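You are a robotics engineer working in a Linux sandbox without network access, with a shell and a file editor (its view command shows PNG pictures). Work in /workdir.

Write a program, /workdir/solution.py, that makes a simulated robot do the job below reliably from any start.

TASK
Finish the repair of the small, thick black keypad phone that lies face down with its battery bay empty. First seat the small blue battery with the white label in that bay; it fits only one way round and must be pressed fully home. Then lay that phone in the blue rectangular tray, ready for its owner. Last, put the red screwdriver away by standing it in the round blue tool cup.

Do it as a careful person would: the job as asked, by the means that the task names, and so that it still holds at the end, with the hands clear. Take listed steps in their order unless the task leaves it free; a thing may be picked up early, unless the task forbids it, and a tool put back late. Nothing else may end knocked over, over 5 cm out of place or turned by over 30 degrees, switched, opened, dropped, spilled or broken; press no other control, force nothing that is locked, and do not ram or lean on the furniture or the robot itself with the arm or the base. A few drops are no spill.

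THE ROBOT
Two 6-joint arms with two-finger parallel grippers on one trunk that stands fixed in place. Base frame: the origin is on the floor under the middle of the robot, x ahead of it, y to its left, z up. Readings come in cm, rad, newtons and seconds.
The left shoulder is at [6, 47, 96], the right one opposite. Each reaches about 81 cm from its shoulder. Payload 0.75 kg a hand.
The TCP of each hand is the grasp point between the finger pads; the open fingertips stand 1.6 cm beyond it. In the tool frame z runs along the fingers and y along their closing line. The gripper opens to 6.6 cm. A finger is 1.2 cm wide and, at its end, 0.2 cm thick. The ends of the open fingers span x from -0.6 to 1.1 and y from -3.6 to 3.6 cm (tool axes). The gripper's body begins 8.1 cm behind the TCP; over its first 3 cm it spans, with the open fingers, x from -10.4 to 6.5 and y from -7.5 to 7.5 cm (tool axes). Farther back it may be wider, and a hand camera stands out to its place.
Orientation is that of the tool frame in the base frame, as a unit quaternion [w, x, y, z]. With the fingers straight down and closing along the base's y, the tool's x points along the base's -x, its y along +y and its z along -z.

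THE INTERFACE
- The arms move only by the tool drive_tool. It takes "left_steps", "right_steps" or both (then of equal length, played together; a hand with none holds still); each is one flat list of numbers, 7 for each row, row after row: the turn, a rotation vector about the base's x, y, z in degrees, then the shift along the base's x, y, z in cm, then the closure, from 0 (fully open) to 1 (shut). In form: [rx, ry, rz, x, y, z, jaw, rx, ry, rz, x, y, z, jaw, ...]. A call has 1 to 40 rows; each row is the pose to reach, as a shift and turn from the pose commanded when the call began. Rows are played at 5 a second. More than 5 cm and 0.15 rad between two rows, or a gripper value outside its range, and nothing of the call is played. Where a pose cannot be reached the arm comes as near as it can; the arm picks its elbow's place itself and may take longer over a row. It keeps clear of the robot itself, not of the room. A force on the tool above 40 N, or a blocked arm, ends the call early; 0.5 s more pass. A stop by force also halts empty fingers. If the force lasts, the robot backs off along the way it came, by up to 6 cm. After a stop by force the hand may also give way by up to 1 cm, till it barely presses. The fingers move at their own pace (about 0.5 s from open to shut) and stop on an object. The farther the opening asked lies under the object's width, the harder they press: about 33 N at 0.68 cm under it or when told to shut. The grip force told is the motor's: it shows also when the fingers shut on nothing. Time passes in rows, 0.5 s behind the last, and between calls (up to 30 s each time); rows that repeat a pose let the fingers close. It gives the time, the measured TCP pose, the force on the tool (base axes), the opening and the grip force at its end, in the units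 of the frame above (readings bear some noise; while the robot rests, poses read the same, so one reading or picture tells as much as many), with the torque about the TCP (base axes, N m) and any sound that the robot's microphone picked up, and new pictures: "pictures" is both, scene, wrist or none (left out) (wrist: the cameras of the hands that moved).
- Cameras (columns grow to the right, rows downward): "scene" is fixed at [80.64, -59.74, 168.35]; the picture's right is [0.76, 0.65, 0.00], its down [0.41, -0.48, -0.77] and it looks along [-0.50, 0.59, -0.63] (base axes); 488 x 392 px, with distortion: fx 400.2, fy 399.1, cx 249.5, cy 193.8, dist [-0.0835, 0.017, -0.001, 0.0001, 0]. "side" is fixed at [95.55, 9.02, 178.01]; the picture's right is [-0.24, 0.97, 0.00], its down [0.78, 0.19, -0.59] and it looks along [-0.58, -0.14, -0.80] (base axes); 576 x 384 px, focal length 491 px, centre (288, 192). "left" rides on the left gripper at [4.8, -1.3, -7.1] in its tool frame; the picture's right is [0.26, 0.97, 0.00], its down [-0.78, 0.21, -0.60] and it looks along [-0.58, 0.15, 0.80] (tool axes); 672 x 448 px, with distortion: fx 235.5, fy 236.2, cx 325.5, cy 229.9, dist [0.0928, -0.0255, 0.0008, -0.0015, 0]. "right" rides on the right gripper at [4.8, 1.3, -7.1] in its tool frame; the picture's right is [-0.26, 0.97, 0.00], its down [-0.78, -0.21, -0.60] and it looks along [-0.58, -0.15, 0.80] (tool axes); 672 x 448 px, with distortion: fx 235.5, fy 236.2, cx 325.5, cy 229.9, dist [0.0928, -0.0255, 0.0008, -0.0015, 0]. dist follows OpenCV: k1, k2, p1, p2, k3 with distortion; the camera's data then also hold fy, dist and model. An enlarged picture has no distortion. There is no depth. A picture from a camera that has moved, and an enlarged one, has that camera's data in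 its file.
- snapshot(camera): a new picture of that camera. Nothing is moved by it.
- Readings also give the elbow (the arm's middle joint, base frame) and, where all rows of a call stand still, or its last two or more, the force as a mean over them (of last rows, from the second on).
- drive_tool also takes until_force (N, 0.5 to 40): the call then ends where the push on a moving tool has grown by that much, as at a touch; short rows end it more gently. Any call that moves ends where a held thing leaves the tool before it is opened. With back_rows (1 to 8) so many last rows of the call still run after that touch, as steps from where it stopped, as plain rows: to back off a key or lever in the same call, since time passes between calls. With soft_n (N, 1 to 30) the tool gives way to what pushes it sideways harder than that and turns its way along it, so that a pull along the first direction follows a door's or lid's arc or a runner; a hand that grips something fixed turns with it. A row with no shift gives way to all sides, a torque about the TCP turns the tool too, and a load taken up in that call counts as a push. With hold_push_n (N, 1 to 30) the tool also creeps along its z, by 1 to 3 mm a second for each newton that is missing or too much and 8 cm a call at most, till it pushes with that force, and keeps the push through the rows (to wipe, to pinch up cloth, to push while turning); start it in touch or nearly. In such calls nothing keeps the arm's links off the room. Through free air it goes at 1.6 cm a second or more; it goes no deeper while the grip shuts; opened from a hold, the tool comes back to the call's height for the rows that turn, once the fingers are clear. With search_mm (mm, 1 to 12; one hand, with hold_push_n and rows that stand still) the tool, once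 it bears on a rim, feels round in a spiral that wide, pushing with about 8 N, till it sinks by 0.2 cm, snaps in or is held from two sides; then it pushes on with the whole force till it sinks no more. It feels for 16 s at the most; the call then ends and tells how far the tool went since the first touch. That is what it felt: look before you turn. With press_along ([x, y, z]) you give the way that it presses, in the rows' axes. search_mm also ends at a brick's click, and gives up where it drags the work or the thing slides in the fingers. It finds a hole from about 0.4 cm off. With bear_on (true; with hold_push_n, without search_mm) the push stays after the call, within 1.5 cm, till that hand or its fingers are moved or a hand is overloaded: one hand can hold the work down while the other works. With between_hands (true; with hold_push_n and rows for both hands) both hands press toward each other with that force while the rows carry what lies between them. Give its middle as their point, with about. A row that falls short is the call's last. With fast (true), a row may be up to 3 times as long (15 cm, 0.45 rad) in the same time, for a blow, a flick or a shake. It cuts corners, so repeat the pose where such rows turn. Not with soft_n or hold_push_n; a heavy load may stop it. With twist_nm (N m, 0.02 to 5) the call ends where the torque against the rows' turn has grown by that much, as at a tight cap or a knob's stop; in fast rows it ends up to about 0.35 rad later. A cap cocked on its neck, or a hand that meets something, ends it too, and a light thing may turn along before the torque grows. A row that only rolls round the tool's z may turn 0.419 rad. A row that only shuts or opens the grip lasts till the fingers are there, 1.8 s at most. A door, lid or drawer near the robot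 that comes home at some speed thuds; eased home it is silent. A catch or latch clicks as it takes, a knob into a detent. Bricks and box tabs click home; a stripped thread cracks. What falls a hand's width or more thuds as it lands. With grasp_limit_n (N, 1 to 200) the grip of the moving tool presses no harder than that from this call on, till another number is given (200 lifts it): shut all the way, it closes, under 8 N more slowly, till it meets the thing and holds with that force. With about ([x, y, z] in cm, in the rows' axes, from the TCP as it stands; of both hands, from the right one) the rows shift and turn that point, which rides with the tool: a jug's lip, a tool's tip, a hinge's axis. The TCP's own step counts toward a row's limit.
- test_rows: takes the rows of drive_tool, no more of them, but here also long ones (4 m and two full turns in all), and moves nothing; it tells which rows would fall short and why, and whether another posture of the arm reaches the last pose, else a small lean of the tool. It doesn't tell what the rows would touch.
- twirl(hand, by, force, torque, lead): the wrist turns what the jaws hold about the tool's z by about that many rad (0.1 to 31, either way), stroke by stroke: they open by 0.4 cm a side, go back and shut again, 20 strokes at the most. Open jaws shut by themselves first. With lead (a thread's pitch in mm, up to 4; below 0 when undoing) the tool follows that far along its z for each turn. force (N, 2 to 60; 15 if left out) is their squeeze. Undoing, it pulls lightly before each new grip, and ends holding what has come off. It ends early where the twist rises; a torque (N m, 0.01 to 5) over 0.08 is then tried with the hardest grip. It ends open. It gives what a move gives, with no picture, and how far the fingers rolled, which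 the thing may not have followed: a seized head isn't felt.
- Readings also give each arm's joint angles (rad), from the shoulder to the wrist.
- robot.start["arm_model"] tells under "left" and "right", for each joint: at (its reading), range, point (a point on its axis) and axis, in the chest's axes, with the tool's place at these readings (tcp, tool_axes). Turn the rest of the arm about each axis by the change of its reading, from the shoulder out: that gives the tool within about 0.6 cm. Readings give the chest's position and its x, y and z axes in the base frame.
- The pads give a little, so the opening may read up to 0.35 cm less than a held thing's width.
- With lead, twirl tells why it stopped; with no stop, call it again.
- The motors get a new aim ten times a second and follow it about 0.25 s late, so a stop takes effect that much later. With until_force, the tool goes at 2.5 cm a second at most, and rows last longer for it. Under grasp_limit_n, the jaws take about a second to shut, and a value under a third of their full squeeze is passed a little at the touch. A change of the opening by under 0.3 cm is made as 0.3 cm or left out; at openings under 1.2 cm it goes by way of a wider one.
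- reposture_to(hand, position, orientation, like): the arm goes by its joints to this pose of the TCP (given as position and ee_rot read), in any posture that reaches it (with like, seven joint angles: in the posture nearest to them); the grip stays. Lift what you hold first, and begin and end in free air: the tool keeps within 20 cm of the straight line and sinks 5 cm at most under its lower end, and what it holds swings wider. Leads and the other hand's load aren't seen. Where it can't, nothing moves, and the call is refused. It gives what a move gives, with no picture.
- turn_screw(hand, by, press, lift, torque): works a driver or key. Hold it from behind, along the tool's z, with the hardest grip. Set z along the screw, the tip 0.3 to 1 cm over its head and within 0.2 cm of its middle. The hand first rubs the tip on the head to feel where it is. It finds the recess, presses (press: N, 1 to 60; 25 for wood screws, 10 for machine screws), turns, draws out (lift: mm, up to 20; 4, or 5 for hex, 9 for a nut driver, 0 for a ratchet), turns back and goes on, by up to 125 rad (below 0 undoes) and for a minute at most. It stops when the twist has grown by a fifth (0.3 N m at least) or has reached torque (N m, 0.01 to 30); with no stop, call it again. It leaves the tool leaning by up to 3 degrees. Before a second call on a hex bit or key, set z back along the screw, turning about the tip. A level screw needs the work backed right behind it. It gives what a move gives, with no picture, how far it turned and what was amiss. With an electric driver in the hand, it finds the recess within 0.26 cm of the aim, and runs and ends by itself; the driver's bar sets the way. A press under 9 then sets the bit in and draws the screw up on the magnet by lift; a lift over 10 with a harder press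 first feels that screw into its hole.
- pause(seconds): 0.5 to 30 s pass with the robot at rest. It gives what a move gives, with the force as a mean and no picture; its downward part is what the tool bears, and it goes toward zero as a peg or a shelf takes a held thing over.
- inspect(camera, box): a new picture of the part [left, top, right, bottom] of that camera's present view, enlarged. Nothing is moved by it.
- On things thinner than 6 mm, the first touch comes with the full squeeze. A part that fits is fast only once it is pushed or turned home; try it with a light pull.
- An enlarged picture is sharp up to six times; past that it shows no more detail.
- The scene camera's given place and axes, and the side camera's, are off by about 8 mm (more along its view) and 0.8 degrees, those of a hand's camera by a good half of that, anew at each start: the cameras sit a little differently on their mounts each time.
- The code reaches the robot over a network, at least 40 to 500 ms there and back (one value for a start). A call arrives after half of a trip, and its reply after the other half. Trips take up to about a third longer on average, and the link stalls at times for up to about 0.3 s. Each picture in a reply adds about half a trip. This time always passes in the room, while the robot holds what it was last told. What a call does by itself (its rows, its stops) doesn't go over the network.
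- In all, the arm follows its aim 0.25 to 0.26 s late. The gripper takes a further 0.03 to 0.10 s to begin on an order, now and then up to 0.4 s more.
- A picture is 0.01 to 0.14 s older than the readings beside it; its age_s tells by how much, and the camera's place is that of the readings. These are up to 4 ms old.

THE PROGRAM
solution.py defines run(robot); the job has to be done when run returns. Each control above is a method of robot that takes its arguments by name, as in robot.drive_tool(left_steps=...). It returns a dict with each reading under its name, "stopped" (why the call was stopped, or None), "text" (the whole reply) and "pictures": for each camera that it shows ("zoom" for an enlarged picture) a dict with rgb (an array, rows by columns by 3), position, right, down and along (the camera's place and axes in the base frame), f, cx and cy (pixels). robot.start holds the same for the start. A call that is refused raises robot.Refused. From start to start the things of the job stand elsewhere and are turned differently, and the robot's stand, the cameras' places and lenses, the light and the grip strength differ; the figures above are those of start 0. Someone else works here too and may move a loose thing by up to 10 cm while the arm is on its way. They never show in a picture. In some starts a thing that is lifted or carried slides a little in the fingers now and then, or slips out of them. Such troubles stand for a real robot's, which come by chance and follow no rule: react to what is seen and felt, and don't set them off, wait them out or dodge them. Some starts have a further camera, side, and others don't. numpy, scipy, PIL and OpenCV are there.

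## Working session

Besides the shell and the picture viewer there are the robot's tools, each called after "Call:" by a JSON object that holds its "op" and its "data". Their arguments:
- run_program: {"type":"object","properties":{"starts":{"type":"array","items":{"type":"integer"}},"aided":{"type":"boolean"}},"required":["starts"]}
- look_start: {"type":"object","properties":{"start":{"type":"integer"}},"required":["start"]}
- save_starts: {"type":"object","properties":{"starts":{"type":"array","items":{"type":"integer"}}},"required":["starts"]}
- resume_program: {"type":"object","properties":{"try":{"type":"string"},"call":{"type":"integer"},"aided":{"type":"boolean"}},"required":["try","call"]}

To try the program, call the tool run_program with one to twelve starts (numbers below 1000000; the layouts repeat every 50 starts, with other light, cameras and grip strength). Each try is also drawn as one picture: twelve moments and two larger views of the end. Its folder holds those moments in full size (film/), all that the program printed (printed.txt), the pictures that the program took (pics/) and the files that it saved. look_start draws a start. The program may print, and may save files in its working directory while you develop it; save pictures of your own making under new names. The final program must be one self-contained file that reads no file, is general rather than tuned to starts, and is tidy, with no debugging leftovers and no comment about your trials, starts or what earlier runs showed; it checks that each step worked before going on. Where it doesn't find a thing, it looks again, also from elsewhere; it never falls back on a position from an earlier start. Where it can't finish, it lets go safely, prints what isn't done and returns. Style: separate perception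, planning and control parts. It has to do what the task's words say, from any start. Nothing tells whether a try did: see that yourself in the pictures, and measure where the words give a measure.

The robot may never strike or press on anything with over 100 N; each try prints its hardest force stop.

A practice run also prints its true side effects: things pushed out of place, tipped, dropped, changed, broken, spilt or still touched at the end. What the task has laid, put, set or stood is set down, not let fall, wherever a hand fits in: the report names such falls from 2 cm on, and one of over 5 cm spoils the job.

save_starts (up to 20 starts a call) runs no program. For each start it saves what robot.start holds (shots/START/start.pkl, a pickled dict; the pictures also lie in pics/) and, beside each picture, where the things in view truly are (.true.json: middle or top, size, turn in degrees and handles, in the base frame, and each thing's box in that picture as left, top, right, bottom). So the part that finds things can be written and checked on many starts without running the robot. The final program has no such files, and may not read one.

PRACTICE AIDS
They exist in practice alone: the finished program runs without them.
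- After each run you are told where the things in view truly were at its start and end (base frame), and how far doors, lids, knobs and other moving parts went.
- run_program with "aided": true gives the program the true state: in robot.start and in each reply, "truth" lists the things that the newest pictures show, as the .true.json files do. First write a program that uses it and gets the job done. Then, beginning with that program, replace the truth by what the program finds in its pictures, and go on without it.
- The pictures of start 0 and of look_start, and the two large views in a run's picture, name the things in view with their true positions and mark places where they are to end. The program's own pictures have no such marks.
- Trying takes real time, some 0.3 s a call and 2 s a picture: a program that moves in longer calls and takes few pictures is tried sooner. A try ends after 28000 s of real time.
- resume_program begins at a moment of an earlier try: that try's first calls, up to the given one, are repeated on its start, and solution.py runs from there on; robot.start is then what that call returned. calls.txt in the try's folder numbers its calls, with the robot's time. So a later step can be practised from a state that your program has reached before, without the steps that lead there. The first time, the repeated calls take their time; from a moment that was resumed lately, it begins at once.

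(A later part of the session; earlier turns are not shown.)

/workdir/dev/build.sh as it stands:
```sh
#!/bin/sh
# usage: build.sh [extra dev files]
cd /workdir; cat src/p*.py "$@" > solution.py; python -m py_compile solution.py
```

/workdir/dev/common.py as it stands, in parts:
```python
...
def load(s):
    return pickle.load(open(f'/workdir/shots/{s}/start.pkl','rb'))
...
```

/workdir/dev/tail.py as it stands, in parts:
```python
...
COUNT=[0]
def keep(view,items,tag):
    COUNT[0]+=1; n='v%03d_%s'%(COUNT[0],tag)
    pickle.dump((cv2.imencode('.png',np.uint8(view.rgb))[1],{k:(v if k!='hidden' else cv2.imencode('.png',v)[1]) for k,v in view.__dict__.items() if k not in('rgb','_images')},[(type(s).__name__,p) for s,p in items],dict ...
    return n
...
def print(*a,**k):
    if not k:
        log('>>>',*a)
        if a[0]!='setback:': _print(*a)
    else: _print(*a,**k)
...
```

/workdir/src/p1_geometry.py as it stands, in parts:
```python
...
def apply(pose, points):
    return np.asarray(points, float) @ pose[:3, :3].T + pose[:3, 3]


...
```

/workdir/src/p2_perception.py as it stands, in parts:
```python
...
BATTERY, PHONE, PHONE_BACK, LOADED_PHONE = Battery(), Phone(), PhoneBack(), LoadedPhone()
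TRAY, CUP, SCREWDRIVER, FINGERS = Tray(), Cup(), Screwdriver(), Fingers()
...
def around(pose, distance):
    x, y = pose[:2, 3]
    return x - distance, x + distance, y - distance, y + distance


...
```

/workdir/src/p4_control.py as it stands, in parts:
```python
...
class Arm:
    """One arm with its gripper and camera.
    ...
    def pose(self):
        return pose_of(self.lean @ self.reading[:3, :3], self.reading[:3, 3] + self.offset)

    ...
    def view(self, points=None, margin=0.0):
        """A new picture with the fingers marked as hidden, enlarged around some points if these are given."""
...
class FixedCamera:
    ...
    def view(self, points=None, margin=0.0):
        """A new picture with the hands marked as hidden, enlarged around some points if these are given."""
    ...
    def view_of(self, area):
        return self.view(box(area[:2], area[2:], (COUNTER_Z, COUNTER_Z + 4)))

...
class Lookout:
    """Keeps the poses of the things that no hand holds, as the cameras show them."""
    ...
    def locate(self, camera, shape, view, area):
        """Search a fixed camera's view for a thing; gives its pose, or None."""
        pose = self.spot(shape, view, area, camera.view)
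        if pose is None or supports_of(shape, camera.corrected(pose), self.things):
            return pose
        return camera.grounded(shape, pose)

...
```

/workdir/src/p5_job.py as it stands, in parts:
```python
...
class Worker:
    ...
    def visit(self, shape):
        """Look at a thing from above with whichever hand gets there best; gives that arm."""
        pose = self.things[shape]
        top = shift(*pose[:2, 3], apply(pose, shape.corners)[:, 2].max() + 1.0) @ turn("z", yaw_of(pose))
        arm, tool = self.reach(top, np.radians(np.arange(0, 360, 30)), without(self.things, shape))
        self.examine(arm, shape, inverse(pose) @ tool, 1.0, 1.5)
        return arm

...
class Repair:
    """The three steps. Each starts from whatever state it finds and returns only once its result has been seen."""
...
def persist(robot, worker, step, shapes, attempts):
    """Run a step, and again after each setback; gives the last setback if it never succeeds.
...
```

View /workdir/dev/m.png

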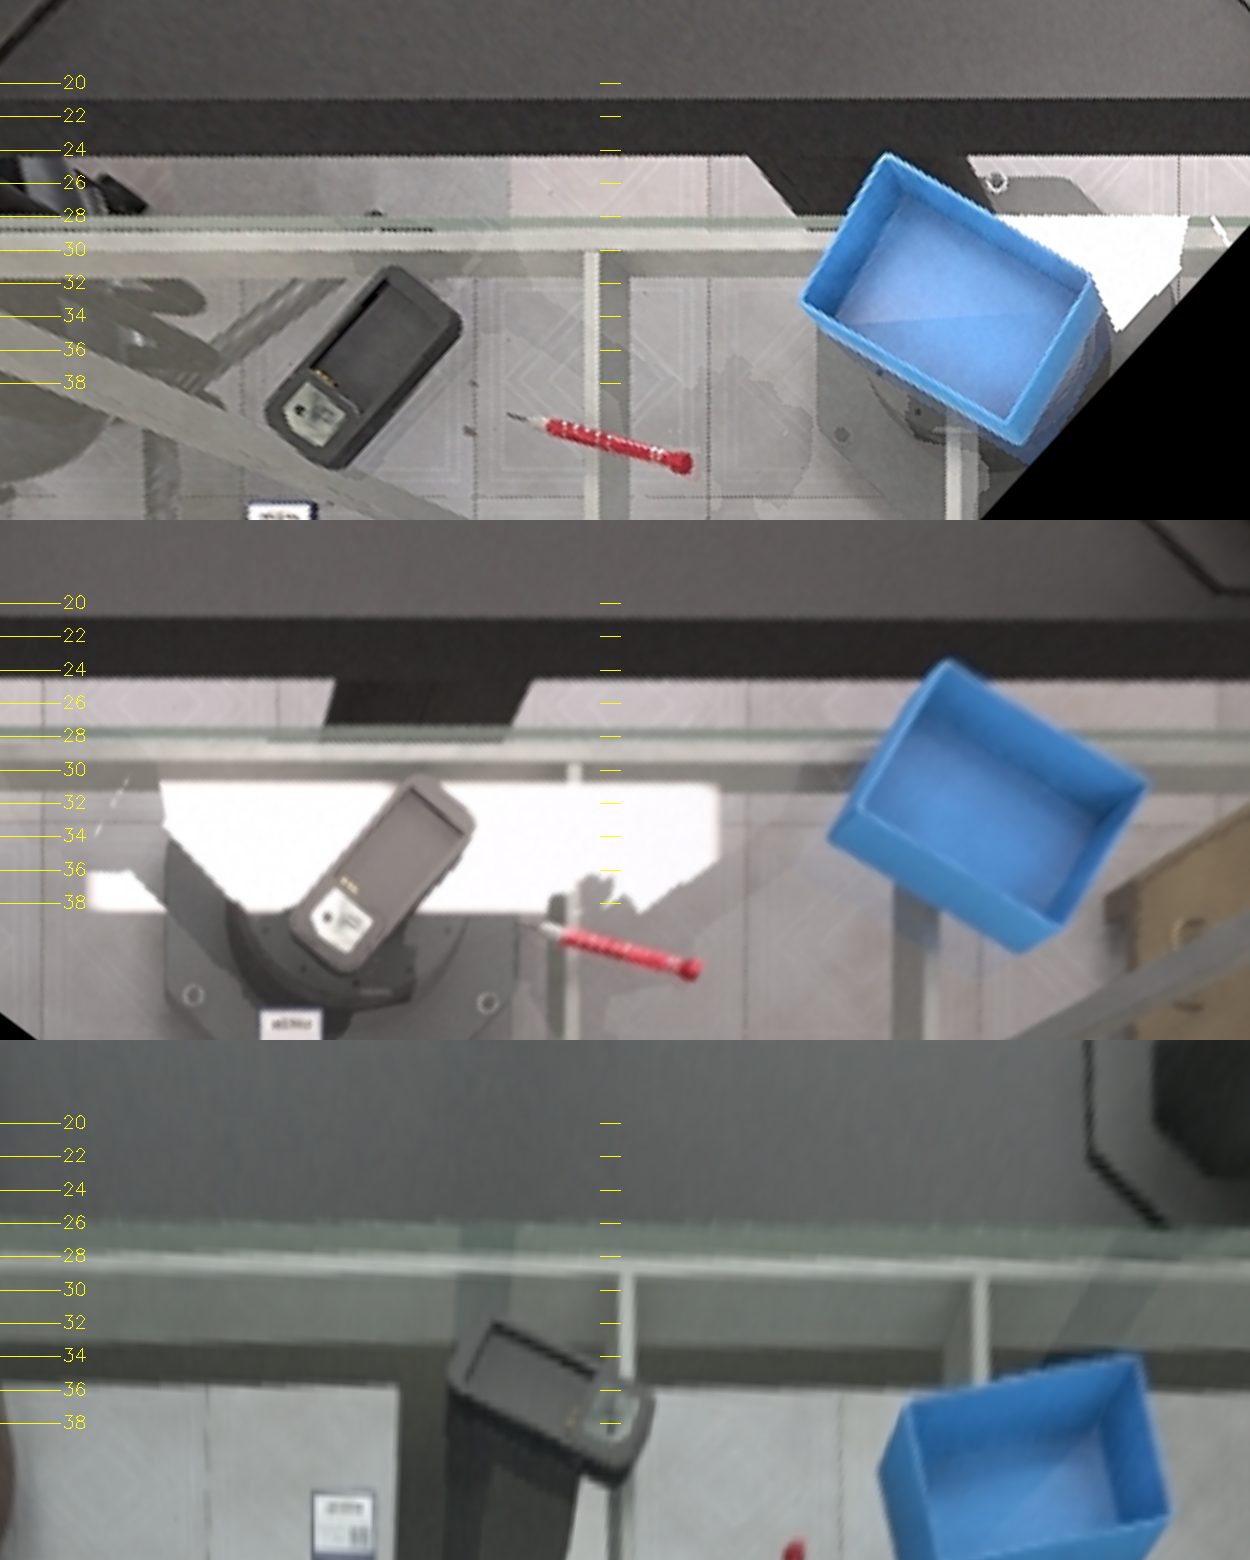

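```bash
cd /workdir/dev && cat > cuponly.py <<'E'

import json
def _hover(worker,arm):
    lo=worker.lookout; held=arm.pose@arm.hand.grip; rec={'side':arm.side,'held':held,'tool':arm.pose,'reading':arm.reading,'cup':worker.things[CUP].copy(),'views':[],'opening':arm.hand.opening,'first':FIRST.get('cup'),'sights':list(SIGHTS)}
    for cam in lo.cameras:
        area=around(worker.things[CUP],13); pose=lo.locate(cam,CUP,cam.view_of(area),area)
        load,arm.hand.load=arm.hand.load,None
        v=cam.view(np.vstack([apply(held,SCREWDRIVER.corners),apply(worker.things[CUP],CUP.corners)]),4.0); arm.hand.load=load
        rec['views'].append((cam.name,keep(v,[(SCREWDRIVER,held),(CUP,pose if pose is not None else worker.things[CUP])],'hover'),pose,cam.offset,cam.seen.get(CUP)))
    rec['truth']=dict(TRUTH); pickle.dump(rec,open('hover%d.pk'%COUNT[0],'wb'))
FIRST={}; SIGHTS=[]
_acc=Lookout.accept
def _accept(l,arm,shape,seen):
    if shape is CUP: FIRST.setdefault('cup',l.things[CUP].copy())
    _acc(l,arm,shape,seen)
    if shape is CUP: SIGHTS.append((arm.pose,l.things[CUP].copy()))
Lookout.accept=_accept
_settle=Arm.settle
def _s(arm,t,tol=0.1,goes=4):
    _settle(arm,t,tol,goes)
    if tol==0.7 and arm.hand.load is SCREWDRIVER: _hover(W[0],arm)
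Arm.settle=_s
W=[]
def _run(robot):
    repair=Repair(robot); w=repair.worker; W.append(w)
    for step,shapes in ((repair.survey,()),(lambda:w.visit(PHONE),(PHONE,)),(repair.stand_screwdriver,(CUP,SCREWDRIVER))):
        if persist(robot,w,step,shapes,6): print('FAILED'); break
    else: print('Done')
E
./build.sh dev/tail.py dev/cuponly.py; python - <<'E'
import glob,json,numpy as np
rows={}
for f in glob.glob('/workdir/shots/*/pics/*scene*.true.json'):
    s=int(f.split('/')[3]); d=json.load(open(f)); d=d if isinstance(d,list) else d.get('things',d)
    rows.setdefault(s%50,{}).update({t['name']:t for t in d})
print(len(rows))
for s in sorted(rows):
    r=rows[s]; out=[]
    for n,(a,b) in (('keypad phone',(2.6,6.1)),('blue parts tray',(5,7)),('red screwdriver',(.5,5.8))):
        if n in r:
            t=r[n]; y=np.radians(t['yaw']); out.append('%5.1f/%5.1f'%(t['centre'][0],t['centre'][0]-a*abs(np.cos(y))-b*abs(np.sin(y))))
    print(s,r.get('blue battery',{}).get('centre',[0])[0],*out)
E
```

```text
50
0 44.0  35.6/ 30.5  42.2/ 35.9  50.7/ 44.9
1 49.0  42.2/ 36.1  42.1/ 34.3  43.9/ 38.2
2 44.0  36.6/ 30.4  33.0/ 26.6  40.7/ 36.9
3 44.0  35.3/ 31.9  34.9/ 26.7  32.3/ 26.5
4 44.0  30.7/ 24.8  32.2/ 24.6  49.1/ 43.9
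5 44.0  32.6/ 26.8  36.9/ 28.3  47.0/ 45.3
6 0  48.4/ 45.6  37.8/ 30.5  37.3/ 31.7
7 44.0  37.0/ 30.5  31.9/ 23.4  45.8/ 43.7
8 44.0  34.3/ 27.8  36.2/ 28.4  50.3/ 44.5
9 49.0  41.2/ 37.1  39.4/ 32.7  49.3/ 48.5
10 49.0  38.2/ 31.9  34.8/ 27.0  42.0/ 39.9
11 44.0  32.0/ 25.6  39.6/ 32.5  38.2/ 32.5
12 49.0  39.2/ 35.7  44.4/ 36.3  46.0/ 40.2
13 49.0  45.4/ 38.9  43.5/ 37.9  45.6/ 39.8
14 44.0  40.8/ 34.3  32.9/ 24.3  44.2/ 38.4
15 44.0  30.8/ 26.3  39.9/ 31.3  44.5/ 39.0
16 44.0  31.8/ 25.9  38.2/ 31.6  39.7/ 33.9
17 44.0  42.9/ 36.4  34.8/ 27.0  38.9/ 33.2
18 44.0  40.9/ 34.3  31.5/ 23.8  47.8/ 42.1
19 44.0  33.8/ 28.4  32.0/ 26.6  42.6/ 40.5
20 44.0  33.1/ 27.0  38.2/ 30.3  32.5/ 27.1
21 49.0  36.2/ 30.6  38.3/ 30.5  43.1/ 38.2
22 49.0  45.1/ 40.4  37.1/ 28.7  46.2/ 40.8
23 44.0  37.1/ 33.9  33.0/ 24.5  50.1/ 44.4
24 44.0  41.6/ 38.2  39.5/ 31.9  31.8/ 27.1
25 44.0  35.5/ 28.9  32.3/ 23.9  44.2/ 42.4
26 44.0  37.6/ 31.3  43.0/ 36.1  40.4/ 34.8
27 0  40.1/ 34.0  36.8/ 30.0  41.1/ 35.3
28 44.0  29.9/ 23.3  45.7/ 38.3  31.1/ 28.2
29 44.0  36.4/ 29.8  43.9/ 38.7  48.7/ 44.2
30 44.0  34.3/ 28.1  37.9/ 30.0  46.7/ 42.9
31 49.0  35.6/ 29.0  42.1/ 36.9  54.2/ 48.4
32 49.0  43.0/ 37.0  48.6/ 42.6  39.6/ 38.1
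33 44.0  34.9/ 28.3  32.4/ 24.2  38.8/ 33.1
34 44.0  39.7/ 33.2  31.1/ 25.5  41.1/ 37.8
35 49.0  37.9/ 31.3  41.8/ 36.2  49.1/ 43.9
36 49.0  45.5/ 39.7  48.8/ 43.7  37.5/ 35.4
37 49.0  36.0/ 30.1  43.4/ 35.5  55.7/ 53.6
38 44.0  35.4/ 31.3  34.3/ 25.9  44.9/ 44.0
39 44.0  41.6/ 37.3  28.8/ 22.2  47.4/ 46.5
40 49.0  47.9/ 41.3  40.4/ 32.2  54.3/ 52.0
41 44.0  30.7/ 24.9  38.4/ 29.8  35.5/ 33.3
42 44.0  36.5/ 29.9  31.1/ 23.7  45.2/ 41.7
43 49.0  38.3/ 32.1  44.3/ 36.1  40.2/ 38.2
44 44.0  38.3/ 31.8  39.1/ 31.3  40.2/ 34.4
45 44.0  29.6/ 23.0  28.4/ 22.8  45.8/ 45.1
46 44.0  31.7/ 25.3  35.3/ 27.3  33.3/ 27.7
47 0  46.9/ 41.0  38.9/ 31.7  36.4/ 33.2
48 44.0  35.2/ 29.1  35.7/ 28.4  48.2/ 46.9
49 44.0  41.6/ 35.0  41.5/ 32.9  36.9/ 31.1
```

Call:
{"op": "run_program", "data": {"starts": [1009,249,227,300,301,302,303,304,305,306,307,308], "aided": true}}

```text
start 1009: the program ran to its end; ended at 197 s after 91 calls; force stops 0; side effects: none; picture: runs/038_start1009/film.png
truly, at the start (base frame, cm): keypad phone middle [41.2, -3.2, 90.7], turned -15.0 degrees; blue parts tray middle [39.4, 24.7, 91.7], turned -164.0 degrees; red screwdriver middle [49.3, 9.8, 90.5], turned 3.0 degrees; blue tool cup middle [58.0, 14.6, 94.3], turned 45.0 degrees; swivel cap middle [49.6, 4.0, 90.6], turned to -0.0 degrees (shut 0.0, open 360.0); silver middle frame middle [59.6, 31.2, 90.3], turned -2.0 degrees; blue battery middle [49.0, -18.0, 90.3], turned -90.0 degrees
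truly, at the end (base frame, cm): keypad phone middle [41.2, -3.2, 90.7], turned -15.0 degrees; blue parts tray middle [39.0, 24.5, 91.7], turned -163.0 degrees; red screwdriver middle [59.1, 12.2, 96.0], turned 30.0 degrees; blue tool cup middle [58.0, 14.6, 94.3], turned 45.0 degrees; blue battery middle [49.0, -18.0, 90.3], turned -90.0 degrees; silver middle frame middle [59.6, 31.2, 90.3], turned -2.0 degrees
truly, parts that move: swivel cap turns from 0 (shut) to 360 (open) degrees: -0 at the start, -0.9 to -0 on the way, -0.9 at the end; swivel cap turns from 0 (shut) to 360 (open) degrees: -0 at the start, -0 to -0 on the way, -0 at the end; swivel cap turns from 0 (shut) to 360 (open) degrees: 0 at the start, 0 to 0 on the way, 0 at the end; tweezers leg turns from 0 (shut) to 3 (open) degrees: 3 at the start, 3 to 3 on the way, 3 at the end; power button slides from 0 (shut) to 1 (open) mm: -0 at the start, -0 to -0 on the way, -0 at the end; swivel cap turns from 0 (shut) to 360 (open) degrees: -0.8 at the start, -0.8 to -0.8 on the way, -0.8 at the end; swivel cap turns from 0 (shut) to 360 (open) degrees: -0.8 at the start, -0.8 to -0.8 on the way, -0.8 at the end; swivel cap turns from 0 (shut) to 360 (open) degrees: -0.8 at the start, -0.8 to -0.8 on the way, -0.8 at the end
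Done

start 249: the program ran to its end; ended at 385 s after 218 calls; force stops 0; side effects: none; picture: runs/038_start249/film.png
truly, at the start (base frame, cm): keypad phone middle [41.6, -11.5, 90.7], turned 110.0 degrees; blue parts tray middle [41.5, 22.0, 91.7], turned 123.0 degrees; red screwdriver middle [36.9, -1.8, 90.5], turned -87.0 degrees; blue tool cup middle [53.8, 1.3, 94.3], turned -7.0 degrees; swivel cap middle [31.1, -2.1, 90.6], turned to -0.0 degrees (shut 0.0, open 360.0); blue battery middle [44.0, -28.0, 90.3], turned -90.0 degrees; phone battery middle [59.2, -17.1, 90.7], turned -36.0 degrees; opened phone middle [59.9, -16.1, 90.8], turned -36.0 degrees; red work mat top [61.3, -27.3, 90.3], turned -90.0 degrees; silver middle frame middle [54.6, 21.2, 90.3], turned -2.0 degrees; plum 6.5 inch screen guard middle [60.0, -36.4, 90.0], turned -77.0 degrees
truly, at the end (base frame, cm): keypad phone middle [41.6, -11.5, 90.7], turned 110.0 degrees; blue parts tray middle [41.5, 22.0, 91.7], turned 123.0 degrees; red screwdriver middle [53.4, 0.9, 94.9], turned 67.0 degrees; blue tool cup middle [53.8, 1.3, 94.3], turned -7.0 degrees; blue battery middle [44.0, -28.0, 90.3], turned -90.0 degrees; silver middle frame middle [54.6, 21.2, 90.3], turned -2.0 degrees; plum 6.5 inch screen guard middle [60.0, -36.4, 90.0], turned -77.0 degrees; old screen middle [61.1, -46.5, 90.1], turned -91.0 degrees; white glue tube middle [62.0, -46.1, 91.4], turned -78.0 degrees
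truly, parts that move: swivel cap turns from 0 (shut) to 360 (open) degrees: -0 at the start, -0.1 to 1 on the way, 0.8 at the end; swivel cap turns from 0 (shut) to 360 (open) degrees: -0 at the start, -0 to -0 on the way, 0 at the end; swivel cap turns from 0 (shut) to 360 (open) degrees: 0 at the start, 0 to 0 on the way, 0 at the end; tweezers leg turns from 0 (shut) to 3 (open) degrees: 3 at the start, 3 to 3 on the way, 3 at the end; power button slides from 0 (shut) to 1 (open) mm: -0 at the start, -0 to -0 on the way, -0 at the end; swivel cap turns from 0 (shut) to 360 (open) degrees: 0.1 at the start, 0.1 to 0.1 on the way, 0.1 at the end; swivel cap turns from 0 (shut) to 360 (open) degrees: 0.1 at the start, 0.1 to 0.1 on the way, 0.1 at the end; swivel cap turns from 0 (shut) to 360 (open) degrees: 0.1 at the start, 0.1 to 0.1 on the way, 0.1 at the end
Done

start 227: the program ran to its end; ended at 99 s after 61 calls; force stops 0; side effects: none; picture: runs/038_start227/film.png
truly, at the start (base frame, cm): keypad phone middle [40.1, 5.9, 90.7], turned 89.0 degrees; blue parts tray middle [36.8, 24.1, 91.7], turned -17.0 degrees; red screwdriver middle [41.1, 12.1, 90.5], turned 96.0 degrees; blue tool cup middle [57.7, 17.5, 94.3], turned 4.0 degrees; swivel cap middle [46.9, 12.7, 90.6], turned to -0.0 degrees (shut 0.0, open 360.0); silver middle frame middle [59.6, 36.2, 90.3], turned -2.0 degrees
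truly, at the end (base frame, cm): keypad phone middle [40.1, 5.9, 90.7], turned 89.0 degrees; blue parts tray middle [36.8, 24.1, 91.7], turned -17.0 degrees; red screwdriver middle [60.0, 17.6, 95.8], turned 118.0 degrees; blue tool cup middle [57.7, 17.5, 94.3], turned 4.0 degrees; silver middle frame middle [59.6, 36.2, 90.3], turned -2.0 degrees; blue battery middle [49.0, -13.0, 90.3], turned -90.0 degrees; swivel cap middle [61.6, 17.5, 101.4], turned to -0.3 degrees (shut 0.0, open 360.0)
truly, parts that move: swivel cap turns from 0 (shut) to 360 (open) degrees: -0 at the start, -0.3 to -0 on the way, -0.3 at the end; power button slides from 0 (shut) to 1 (open) mm: -0 at the start, -0 to -0 on the way, -0 at the end; swivel cap turns from 0 (shut) to 360 (open) degrees: -0 at the start, -0.3 to -0 on the way, -0.3 at the end; tweezers leg turns from 0 (shut) to 3 (open) degrees: 3 at the start, 3 to 3 on the way, 3 at the end; swivel cap turns from 0 (shut) to 360 (open) degrees: 0 at the start, 0 to 0 on the way, 0 at the end; left board screw turns from 0 (shut) to 1080 (open) degrees: 0 at the start, 0 to 0 on the way, 0 at the end; swivel cap turns from 0 (shut) to 360 (open) degrees: -0.3 at the start, -0.3 to -0.3 on the way, -0.3 at the end; swivel cap turns from 0 (shut) to 360 (open) degrees: -0.3 at the start, -0.3 to -0.3 on the way, -0.3 at the end
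Done

start 300: the program ran to its end; ended at 142 s after 60 calls; force stops 0; side effects: none; picture: runs/038_start300/film.png
truly, at the start (base frame, cm): keypad phone middle [35.6, -0.6, 90.7], turned -27.0 degrees; blue parts tray middle [42.2, 27.0, 91.7], turned -168.0 degrees; red screwdriver middle [50.7, 13.3, 90.5], turned -97.0 degrees; blue tool cup middle [63.6, 13.1, 94.3], turned 93.0 degrees; swivel cap middle [44.9, 14.0, 90.6], turned to -0.0 degrees (shut 0.0, open 360.0); silver middle frame middle [54.6, 36.2, 90.3], turned -2.0 degrees; torch box lid middle [67.6, -41.6, 95.3], turned to -0.0 degrees (shut 0.0, open 105.0); old screen middle [61.1, -31.5, 90.1], turned -91.0 degrees; white glue tube middle [62.0, -31.1, 91.4], turned -78.0 degrees; head torch middle [67.5, -41.8, 92.3], turned -84.0 degrees; blue battery middle [44.0, -13.0, 90.3], turned -90.0 degrees
truly, at the end (base frame, cm): keypad phone middle [35.6, -0.6, 90.7], turned -27.0 degrees; blue parts tray middle [42.2, 27.0, 91.7], turned -168.0 degrees; red screwdriver middle [64.9, 10.9, 95.9], turned 36.0 degrees; blue tool cup middle [63.6, 13.1, 94.3], turned 93.0 degrees; silver middle frame middle [54.6, 36.2, 90.3], turned -2.0 degrees; blue battery middle [44.0, -13.0, 90.3], turned -90.0 degrees; old screen middle [61.1, -31.5, 90.1], turned -91.0 degrees; white glue tube middle [62.0, -31.1, 91.4], turned -78.0 degrees
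truly, parts that move: swivel cap turns from 0 (shut) to 360 (open) degrees: -0 at the start, -0 to -0 on the way, -0 at the end; torch box lid turns from 0 (shut) to 105 (open) degrees: -0 at the start, -0 to -0 on the way, -0 at the end; swivel cap turns from 0 (shut) to 360 (open) degrees: -0 at the start, -0 to -0 on the way, -0 at the end; swivel cap turns from 0 (shut) to 360 (open) degrees: 0 at the start, 0 to 0 on the way, 0 at the end; tweezers leg turns from 0 (shut) to 3 (open) degrees: 3 at the start, 3 to 3 on the way, 3 at the end; left board screw turns from 0 (shut) to 1080 (open) degrees: 0 at the start, 0 to 0 on the way, 0 at the end; SIM tray slides from 0 (shut) to 22 (open) mm: 0 at the start, 0 to 0 on the way, 0 at the end; right board screw turns from 0 (shut) to 1080 (open) degrees: 0 at the start, 0 to 0 on the way, 0 at the end
Done

start 301: the program ran to its end; ended at 173 s after 98 calls; force stops 0; side effects: none; picture: runs/038_start301/film.png
truly, at the start (base frame, cm): keypad phone middle [42.2, -19.6, 90.7], turned 91.0 degrees; blue parts tray middle [42.1, 5.9, 91.7], turned -30.0 degrees; red screwdriver middle [43.9, -9.8, 90.5], turned 73.0 degrees; blue tool cup middle [66.1, -7.5, 94.3], turned -90.0 degrees; blue battery middle [49.0, -33.0, 90.3], turned -90.0 degrees; swivel cap middle [49.4, -11.5, 90.6], turned to -0.0 degrees (shut 0.0, open 360.0)
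truly, at the end (base frame, cm): keypad phone middle [37.2, -14.9, 90.7], turned 86.0 degrees; blue parts tray middle [42.1, 5.9, 91.7], turned -30.0 degrees; red screwdriver middle [65.9, -7.1, 94.9], turned 121.0 degrees; blue tool cup middle [66.1, -7.5, 94.3], turned -90.0 degrees; blue battery middle [49.0, -33.0, 90.3], turned -90.0 degrees
truly, parts that move: swivel cap turns from 0 (shut) to 360 (open) degrees: -0 at the start, -0 to -0 on the way, -0 at the end; power button slides from 0 (shut) to 1 (open) mm: -0 at the start, -0 to -0 on the way, -0 at the end; swivel cap turns from 0 (shut) to 360 (open) degrees: -0 at the start, -0 to -0 on the way, -0 at the end; swivel cap turns from 0 (shut) to 360 (open) degrees: 0 at the start, 0 to 0 on the way, 0 at the end; tweezers leg turns from 0 (shut) to 3 (open) degrees: 3 at the start, 3 to 3 on the way, 3 at the end; left board screw turns from 0 (shut) to 1080 (open) degrees: 0 at the start, 0 to 0 on the way, 0 at the end; swivel cap turns from 0 (shut) to 360 (open) degrees: -12 at the start, -12 to -12 on the way, -12 at the end; swivel cap turns from 0 (shut) to 360 (open) degrees: -12.8 at the start, -12.8 to -12.8 on the way, -12.8 at the end
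Done

start 302: the program ran to its end; ended at 212 s after 108 calls; force stops 0; side effects: none; picture: runs/038_start302/film.png
truly, at the start (base frame, cm): keypad phone middle [36.6, -8.8, 90.7], turned -88.0 degrees; blue parts tray middle [33.0, 19.2, 91.7], turned -167.0 degrees; red screwdriver middle [40.7, 4.7, 90.5], turned 36.0 degrees; blue tool cup middle [54.2, 10.3, 94.3], turned 50.0 degrees; swivel cap middle [44.1, 0.1, 90.6], turned to -0.0 degrees (shut 0.0, open 360.0); blue battery middle [44.0, -23.0, 90.3], turned -90.0 degrees; phone battery middle [59.2, -12.1, 90.7], turned -36.0 degrees; silver middle frame middle [54.6, 26.2, 90.3], turned -2.0 degrees; opened phone middle [59.9, -11.1, 90.8], turned -36.0 degrees; red work mat top [61.3, -22.3, 90.3], turned -90.0 degrees
truly, at the end (base frame, cm): keypad phone middle [36.6, -8.8, 90.7], turned -88.0 degrees; blue parts tray middle [33.0, 19.2, 91.7], turned -167.0 degrees; red screwdriver middle [54.1, 9.8, 94.9], turned 49.0 degrees; blue tool cup middle [54.2, 10.3, 94.3], turned 51.0 degrees; blue battery middle [44.0, -23.0, 90.3], turned -90.0 degrees; power button middle [39.7, -11.3, 90.7], slid to -0.0 (shut 0.0, open 0.1); silver middle frame middle [54.6, 26.2, 90.3], turned -2.0 degrees; swivel cap middle [50.5, 10.5, 99.4], turned to 4.9 degrees (shut 0.0, open 360.0); old screen middle [61.1, -41.5, 90.1], turned -91.0 degrees; plum 6.5 inch screen guard middle [60.0, -31.4, 90.0], turned -77.0 degrees; white glue tube middle [62.0, -41.1, 91.4], turned -78.0 degrees
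truly, parts that move: swivel cap turns from 0 (shut) to 360 (open) degrees: -0 at the start, -0 to 4.9 on the way, 4.9 at the end; power button slides from 0 (shut) to 1 (open) mm: -0 at the start, -0 to -0 on the way, -0 at the end; swivel cap turns from 0 (shut) to 360 (open) degrees: -0 at the start, -0 to 4.5 on the way, 4.5 at the end; swivel cap turns from 0 (shut) to 360 (open) degrees: 0 at the start, 0 to 0 on the way, 0 at the end; tweezers leg turns from 0 (shut) to 3 (open) degrees: 3 at the start, 3 to 3 on the way, 3 at the end; swivel cap turns from 0 (shut) to 360 (open) degrees: -0 at the start, -0 to -0 on the way, -0 at the end; swivel cap turns from 0 (shut) to 360 (open) degrees: -2.4 at the start, -2.4 to -2.4 on the way, -2.4 at the end; swivel cap turns from 0 (shut) to 360 (open) degrees: -6.8 at the start, -6.8 to -6.8 on the way, -6.8 at the end
Done

start 303: the program ran to its end; ended at 121 s after 60 calls; force stops 0; side effects: none; picture: runs/038_start303/film.png
truly, at the start (base frame, cm): keypad phone middle [35.3, -1.0, 90.7], turned 8.0 degrees; blue parts tray middle [34.9, 29.6, 91.7], turned -36.0 degrees; red screwdriver middle [32.3, 8.8, 90.5], turned -93.0 degrees; blue tool cup middle [54.1, 18.9, 94.3], turned -80.0 degrees; swivel cap middle [26.5, 9.0, 90.6], turned to -0.0 degrees (shut 0.0, open 360.0); silver middle frame middle [54.6, 36.2, 90.3], turned -2.0 degrees; torch box lid middle [67.6, -41.6, 95.3], turned to -0.0 degrees (shut 0.0, open 105.0); old screen middle [61.1, -31.5, 90.1], turned -91.0 degrees; white glue tube middle [62.0, -31.1, 91.4], turned -78.0 degrees; head torch middle [67.5, -41.8, 92.3], turned -84.0 degrees; blue battery middle [44.0, -13.0, 90.3], turned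 -90.0 degrees
truly, at the end (base frame, cm): keypad phone middle [35.3, -1.0, 90.7], turned 8.0 degrees; blue parts tray middle [34.9, 29.6, 91.7], turned -36.0 degrees; red screwdriver middle [54.4, 16.5, 95.9], turned 30.0 degrees; blue tool cup middle [54.1, 18.9, 94.3], turned -79.0 degrees; silver middle frame middle [54.6, 36.2, 90.3], turned -2.0 degrees; blue battery middle [44.0, -13.0, 90.3], turned -90.0 degrees; swivel cap middle [54.5, 15.2, 101.5], turned to 1.1 degrees (shut 0.0, open 360.0); old screen middle [61.1, -31.5, 90.1], turned -91.0 degrees; white glue tube middle [62.0, -31.1, 91.4], turned -78.0 degrees
truly, parts that move: swivel cap turns from 0 (shut) to 360 (open) degrees: -0 at the start, -0 to 1.1 on the way, 1.1 at the end; torch box lid turns from 0 (shut) to 105 (open) degrees: -0 at the start, -0 to -0 on the way, -0 at the end; swivel cap turns from 0 (shut) to 360 (open) degrees: -0 at the start, -0 to -0 on the way, -0 at the end; swivel cap turns from 0 (shut) to 360 (open) degrees: 0 at the start, 0 to 0 on the way, 0 at the end; tweezers leg turns from 0 (shut) to 3 (open) degrees: 3 at the start, 3 to 3 on the way, 3 at the end; power button slides from 0 (shut) to 1 (open) mm: -0 at the start, -0 to -0 on the way, -0 at the end; swivel cap turns from 0 (shut) to 360 (open) degrees: 1 at the start, 1 to 1 on the way, 1 at the end; swivel cap turns from 0 (shut) to 360 (open) degrees: 0.8 at the start, 0.8 to 0.8 on the way, 0.8 at the end
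Done

start 304: the program ran to its end; ended at 177 s after 88 calls; force stops 0; side effects: none; picture: runs/038_start304/film.png
truly, at the start (base frame, cm): keypad phone middle [30.7, -8.0, 90.7], turned -39.0 degrees; blue parts tray middle [32.2, 16.8, 91.7], turned 83.0 degrees; red screwdriver middle [49.1, 7.2, 90.5], turned 122.0 degrees; blue tool cup middle [61.1, 7.5, 94.3], turned -90.0 degrees; blue battery middle [44.0, -18.0, 90.3], turned -90.0 degrees; swivel cap middle [54.0, 10.3, 90.6], turned to -0.0 degrees (shut 0.0, open 360.0); phone battery middle [59.2, -7.1, 90.7], turned -36.0 degrees; opened phone middle [59.9, -6.1, 90.8], turned -36.0 degrees; red work mat top [61.3, -17.3, 90.3], turned -90.0 degrees; silver middle frame middle [54.6, 31.2, 90.3], turned -2.0 degrees; plum 6.5 inch screen guard middle [60.0, -26.4, 90.0], turned -77.0 degrees
truly, at the end (base frame, cm): keypad phone middle [30.7, -8.0, 90.7], turned -39.0 degrees; blue parts tray middle [32.2, 16.8, 91.7], turned 83.0 degrees; red screwdriver middle [63.3, 6.8, 95.9], turned 41.0 degrees; blue tool cup middle [61.1, 7.5, 94.3], turned -90.0 degrees; blue battery middle [44.0, -18.0, 90.3], turned -90.0 degrees; silver middle frame middle [54.6, 31.2, 90.3], turned -2.0 degrees; old screen middle [61.1, -36.5, 90.1], turned -91.0 degrees; white glue tube middle [62.0, -36.2, 91.4], turned -78.0 degrees; plum 6.5 inch screen guard middle [60.0, -26.4, 90.0], turned -77.0 degrees
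truly, parts that move: swivel cap turns from 0 (shut) to 360 (open) degrees: -0 at the start, -0 to -0 on the way, -0 at the end; power button slides from 0 (shut) to 1 (open) mm: -0 at the start, -0 to -0 on the way, -0 at the end; swivel cap turns from 0 (shut) to 360 (open) degrees: -0 at the start, -0 to 1.1 on the way, 1.1 at the end; swivel cap turns from 0 (shut) to 360 (open) degrees: 0 at the start, 0 to 0 on the way, 0 at the end; tweezers leg turns from 0 (shut) to 3 (open) degrees: 3 at the start, 3 to 3 on the way, 3 at the end; left board screw turns from 0 (shut) to 1080 (open) degrees: 0 at the start, 0 to 0 on the way, 0 at the end; swivel cap turns from 0 (shut) to 360 (open) degrees: 1.2 at the start, 1.2 to 1.2 on the way, 1.2 at the end; swivel cap turns from 0 (shut) to 360 (open) degrees: 1.2 at the start, 1.2 to 1.2 on the way, 1.2 at the end
Done

start 305: the program ran to its end; ended at 155 s after 90 calls; force stops 0; side effects: none; picture: runs/038_start305/film.png
truly, at the start (base frame, cm): keypad phone middle [32.6, -3.9, 90.7], turned -38.0 degrees; blue parts tray middle [36.9, 24.8, 91.7], turned -129.0 degrees; red screwdriver middle [47.0, 7.0, 90.5], turned -168.0 degrees; blue tool cup middle [64.3, 8.4, 94.3], turned -86.0 degrees; swivel cap middle [45.8, 12.6, 90.6], turned to -0.0 degrees (shut 0.0, open 360.0); blue battery middle [44.0, -18.0, 90.3], turned -90.0 degrees; old screen middle [61.1, -36.5, 90.1], turned -91.0 degrees; white glue tube middle [62.0, -36.1, 91.4], turned -78.0 degrees; torch box lid middle [67.6, -46.6, 95.3], turned to -0.0 degrees (shut 0.0, open 105.0); head torch middle [67.5, -46.8, 92.3], turned -84.0 degrees; silver middle frame middle [54.6, 31.2, 90.3], turned -2.0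 degrees; plum 6.5 inch screen guard middle [60.0, -26.4, 90.0], turned -77.0 degrees; clear torch box middle [67.6, -46.7, 92.3], turned -84.0 degrees
truly, at the end (base frame, cm): keypad phone middle [32.6, -3.9, 90.7], turned -38.0 degrees; blue parts tray middle [36.9, 24.8, 91.7], turned -129.0 degrees; red screwdriver middle [62.2, 8.8, 95.8], turned 90.0 degrees; blue tool cup middle [64.3, 8.4, 94.3], turned -86.0 degrees; blue battery middle [44.0, -18.0, 90.3], turned -90.0 degrees; silver middle frame middle [54.6, 31.2, 90.3], turned -2.0 degrees; old screen middle [61.1, -36.5, 90.1], turned -91.0 degrees; white glue tube middle [62.0, -36.1, 91.4], turned -78.0 degrees; plum 6.5 inch screen guard middle [60.0, -26.4, 90.0], turned -77.0 degrees
truly, parts that move: swivel cap turns from 0 (shut) to 360 (open) degrees: -0 at the start, -0 to -0 on the way, -0 at the end; torch box lid turns from 0 (shut) to 105 (open) degrees: -0 at the start, -0 to -0 on the way, -0 at the end; swivel cap turns from 0 (shut) to 360 (open) degrees: -0 at the start, -0 to -0 on the way, -0 at the end; left board screw turns from 0 (shut) to 1080 (open) degrees: 0 at the start, 0 to 0 on the way, 0 at the end; swivel cap turns from 0 (shut) to 360 (open) degrees: 0 at the start, 0 to 0 on the way, 0 at the end; tweezers leg turns from 0 (shut) to 3 (open) degrees: 3 at the start, 3 to 3 on the way, 3 at the end; SIM tray slides from 0 (shut) to 22 (open) mm: 0 at the start, 0 to 0 on the way, 0 at the end; power button slides from 0 (shut) to 1 (open) mm: -0 at the start, -0 to -0 on the way, -0 at the end
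Done

start 306: the program ran to its end; ended at 534 s after 348 calls; force stops 0; side effects: tool cup tipped; tool cup was pushed out of place; picture: runs/038_start306/film.png
truly, at the start (base frame, cm): keypad phone middle [48.4, 3.0, 90.7], turned 2.0 degrees; blue parts tray middle [37.8, 19.6, 91.7], turned 157.0 degrees; red screwdriver middle [37.3, 7.8, 90.5], turned 110.0 degrees; blue tool cup middle [66.1, 12.5, 94.3], turned -90.0 degrees; swivel cap middle [42.7, 9.8, 90.6], turned to -0.0 degrees (shut 0.0, open 360.0); blue battery middle [49.0, -13.0, 90.3], turned -90.0 degrees; silver middle frame middle [59.6, 36.2, 90.3], turned -2.0 degrees
truly, at the end (base frame, cm): keypad phone middle [48.4, 3.0, 90.7], turned 2.0 degrees; blue parts tray middle [37.7, 19.9, 91.7], turned 158.0 degrees; red screwdriver middle [68.4, 17.6, 90.5], turned 96.0 degrees; blue tool cup middle [66.5, 11.7, 93.7], turned -19.0 degrees; blue battery middle [49.0, -13.0, 90.3], turned -90.0 degrees; old screen middle [66.1, -31.5, 90.1], turned -91.0 degrees; white glue tube middle [67.0, -31.1, 91.4], turned -78.0 degrees; plum 6.5 inch screen guard middle [65.0, -21.4, 90.0], turned -77.0 degrees; torch box lid middle [72.6, -41.6, 95.3], turned to -0.0 degrees (shut 0.0, open 105.0); head torch middle [72.5, -41.8, 92.3], turned -84.0 degrees; teal 6.5 inch screen guard middle [74.0, -32.2, 90.7], turned -94.0 degrees; clear torch box middle [72.6, -41.7, 92.3], turned -84.0 degrees; red work mat top [66.3, -12.3, 90.3], turned -90.0 degrees; phone battery middle [64.2, -2.1, 90.7], turned -36.0 degrees; opened phone middle [64.9, -1.1, 90.8], turned -36.0 degrees; olive repair ledger middle [69.0, -36.6, 77.1], turned -90.0 degrees
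truly, parts that move: swivel cap turns from 0 (shut) to 360 (open) degrees: -0 at the start, -0 to -0 on the way, -0 at the end; swivel cap turns from 0 (shut) to 360 (open) degrees: -0 at the start, -0 to 1.5 on the way, 1.5 at the end; swivel cap turns from 0 (shut) to 360 (open) degrees: 0 at the start, 0 to 0 on the way, 0 at the end; tweezers leg turns from 0 (shut) to 3 (open) degrees: 3 at the start, 3 to 3 on the way, 3 at the end; left board screw turns from 0 (shut) to 1080 (open) degrees: 0 at the start, 0 to 0 on the way, 0 at the end; right board screw turns from 0 (shut) to 1080 (open) degrees: 0 at the start, 0 to 0 on the way, 0 at the end; SIM tray slides from 0 (shut) to 22 (open) mm: 0 at the start, 0 to 0 on the way, -0 at the end; power button slides from 0 (shut) to 1 (open) mm: -0 at the start, -0 to -0 on the way, -0 at the end
FAILED

start 307: the program ran to its end; ended at 114 s after 60 calls; force stops 0; side effects: none; picture: runs/038_start307/film.png
truly, at the start (base frame, cm): keypad phone middle [37.0, -6.8, 90.7], turned -124.0 degrees; blue parts tray middle [31.9, 16.0, 91.7], turned 64.0 degrees; red screwdriver middle [45.8, 7.6, 90.5], turned -164.0 degrees; blue tool cup middle [53.8, 12.2, 94.3], turned 17.0 degrees; swivel cap middle [44.2, 13.1, 90.6], turned to -0.0 degrees (shut 0.0, open 360.0); blue battery middle [44.0, -18.0, 90.3], turned -90.0 degrees; phone battery middle [59.2, -7.1, 90.7], turned -36.0 degrees; opened phone middle [59.9, -6.1, 90.8], turned -36.0 degrees; red work mat top [61.3, -17.3, 90.3], turned -90.0 degrees; silver middle frame middle [54.6, 31.2, 90.3], turned -2.0 degrees
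truly, at the end (base frame, cm): keypad phone middle [37.0, -6.8, 90.7], turned -124.0 degrees; blue parts tray middle [31.9, 16.0, 91.7], turned 64.0 degrees; red screwdriver middle [56.0, 12.8, 95.8], turned 93.0 degrees; blue tool cup middle [53.8, 12.2, 94.3], turned 17.0 degrees; blue battery middle [44.0, -18.0, 90.3], turned -90.0 degrees; silver middle frame middle [54.6, 31.2, 90.3], turned -2.0 degrees; power button middle [38.0, -10.7, 90.7], slid to -0.0 (shut 0.0, open 0.1); old screen middle [61.1, -36.5, 90.1], turned -91.0 degrees; white glue tube middle [62.0, -36.2, 91.4], turned -78.0 degrees; plum 6.5 inch screen guard middle [60.0, -26.4, 90.0], turned -77.0 degrees; swivel cap middle [57.6, 12.8, 101.4], turned to 2.2 degrees (shut 0.0, open 360.0)
truly, parts that move: swivel cap turns from 0 (shut) to 360 (open) degrees: -0 at the start, -0 to 2.2 on the way, 2.2 at the end; power button slides from 0 (shut) to 1 (open) mm: -0 at the start, -0 to -0 on the way, -0 at the end; swivel cap turns from 0 (shut) to 360 (open) degrees: -0 at the start, -0 to 0.9 on the way, 0.9 at the end; swivel cap turns from 0 (shut) to 360 (open) degrees: 0 at the start, 0 to 0 on the way, 0 at the end; tweezers leg turns from 0 (shut) to 3 (open) degrees: 3 at the start, 3 to 3 on the way, 3 at the end; swivel cap turns from 0 (shut) to 360 (open) degrees: 1.5 at the start, 1.5 to 1.5 on the way, 1.5 at the end; swivel cap turns from 0 (shut) to 360 (open) degrees: 2 at the start, 2 to 2 on the way, 2 at the end; swivel cap turns from 0 (shut) to 360 (open) degrees: 2 at the start, 2 to 2.1 on the way, 2.1 at the end
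Done

start 308: the program ran to its end; ended at 138 s after 68 calls; force stops 0; side effects: none; picture: runs/038_start308/film.png
truly, at the start (base frame, cm): keypad phone middle [34.3, -3.2, 90.7], turned -123.0 degrees; blue parts tray middle [36.2, 23.6, 91.7], turned -30.0 degrees; red screwdriver middle [50.3, 7.6, 90.5], turned -101.0 degrees; blue tool cup middle [61.1, 7.5, 94.3], turned -90.0 degrees; swivel cap middle [44.7, 8.7, 90.6], turned to -0.0 degrees (shut 0.0, open 360.0); blue battery middle [44.0, -18.0, 90.3], turned -90.0 degrees; old screen middle [61.1, -36.5, 90.1], turned -91.0 degrees; white glue tube middle [62.0, -36.1, 91.4], turned -78.0 degrees; torch box lid middle [67.6, -46.6, 95.3], turned to -0.0 degrees (shut 0.0, open 105.0); silver middle frame middle [54.6, 31.2, 90.3], turned -2.0 degrees; head torch middle [67.5, -46.8, 92.3], turned -84.0 degrees; plum 6.5 inch screen guard middle [60.0, -26.4, 90.0], turned -77.0 degrees; clear torch box middle [67.6, -46.7, 92.3], turned -84.0 degrees
truly, at the end (base frame, cm): keypad phone middle [31.9, -9.8, 90.7], turned -125.0 degrees; blue parts tray middle [36.2, 23.6, 91.7], turned -30.0 degrees; red screwdriver middle [62.1, 5.4, 95.9], turned 59.0 degrees; blue tool cup middle [61.1, 7.5, 94.3], turned -90.0 degrees; blue battery middle [44.0, -18.0, 90.3], turned -90.0 degrees; silver middle frame middle [54.6, 31.2, 90.3], turned -2.0 degrees; old screen middle [61.1, -36.5, 90.1], turned -91.0 degrees; white glue tube middle [62.0, -36.1, 91.4], turned -78.0 degrees; plum 6.5 inch screen guard middle [60.0, -26.4, 90.0], turned -77.0 degrees
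truly, parts that move: swivel cap turns from 0 (shut) to 360 (open) degrees: -0 at the start, -0 to -0 on the way, -0 at the end; torch box lid turns from 0 (shut) to 105 (open) degrees: -0 at the start, -0 to -0 on the way, -0 at the end; power button slides from 0 (shut) to 1 (open) mm: -0 at the start, -0 to -0 on the way, -0 at the end; swivel cap turns from 0 (shut) to 360 (open) degrees: -0 at the start, -0 to -0 on the way, -0 at the end; swivel cap turns from 0 (shut) to 360 (open) degrees: 0 at the start, 0 to 0 on the way, 0 at the end; tweezers leg turns from 0 (shut) to 3 (open) degrees: 3 at the start, 3 to 3 on the way, 3 at the end; left board screw turns from 0 (shut) to 1080 (open) degrees: 0 at the start, 0 to 0 on the way, 0 at the end; right board screw turns from 0 (shut) to 1080 (open) degrees: 0 at the start, 0 to 0 on the way, 0 at the end
Done
```

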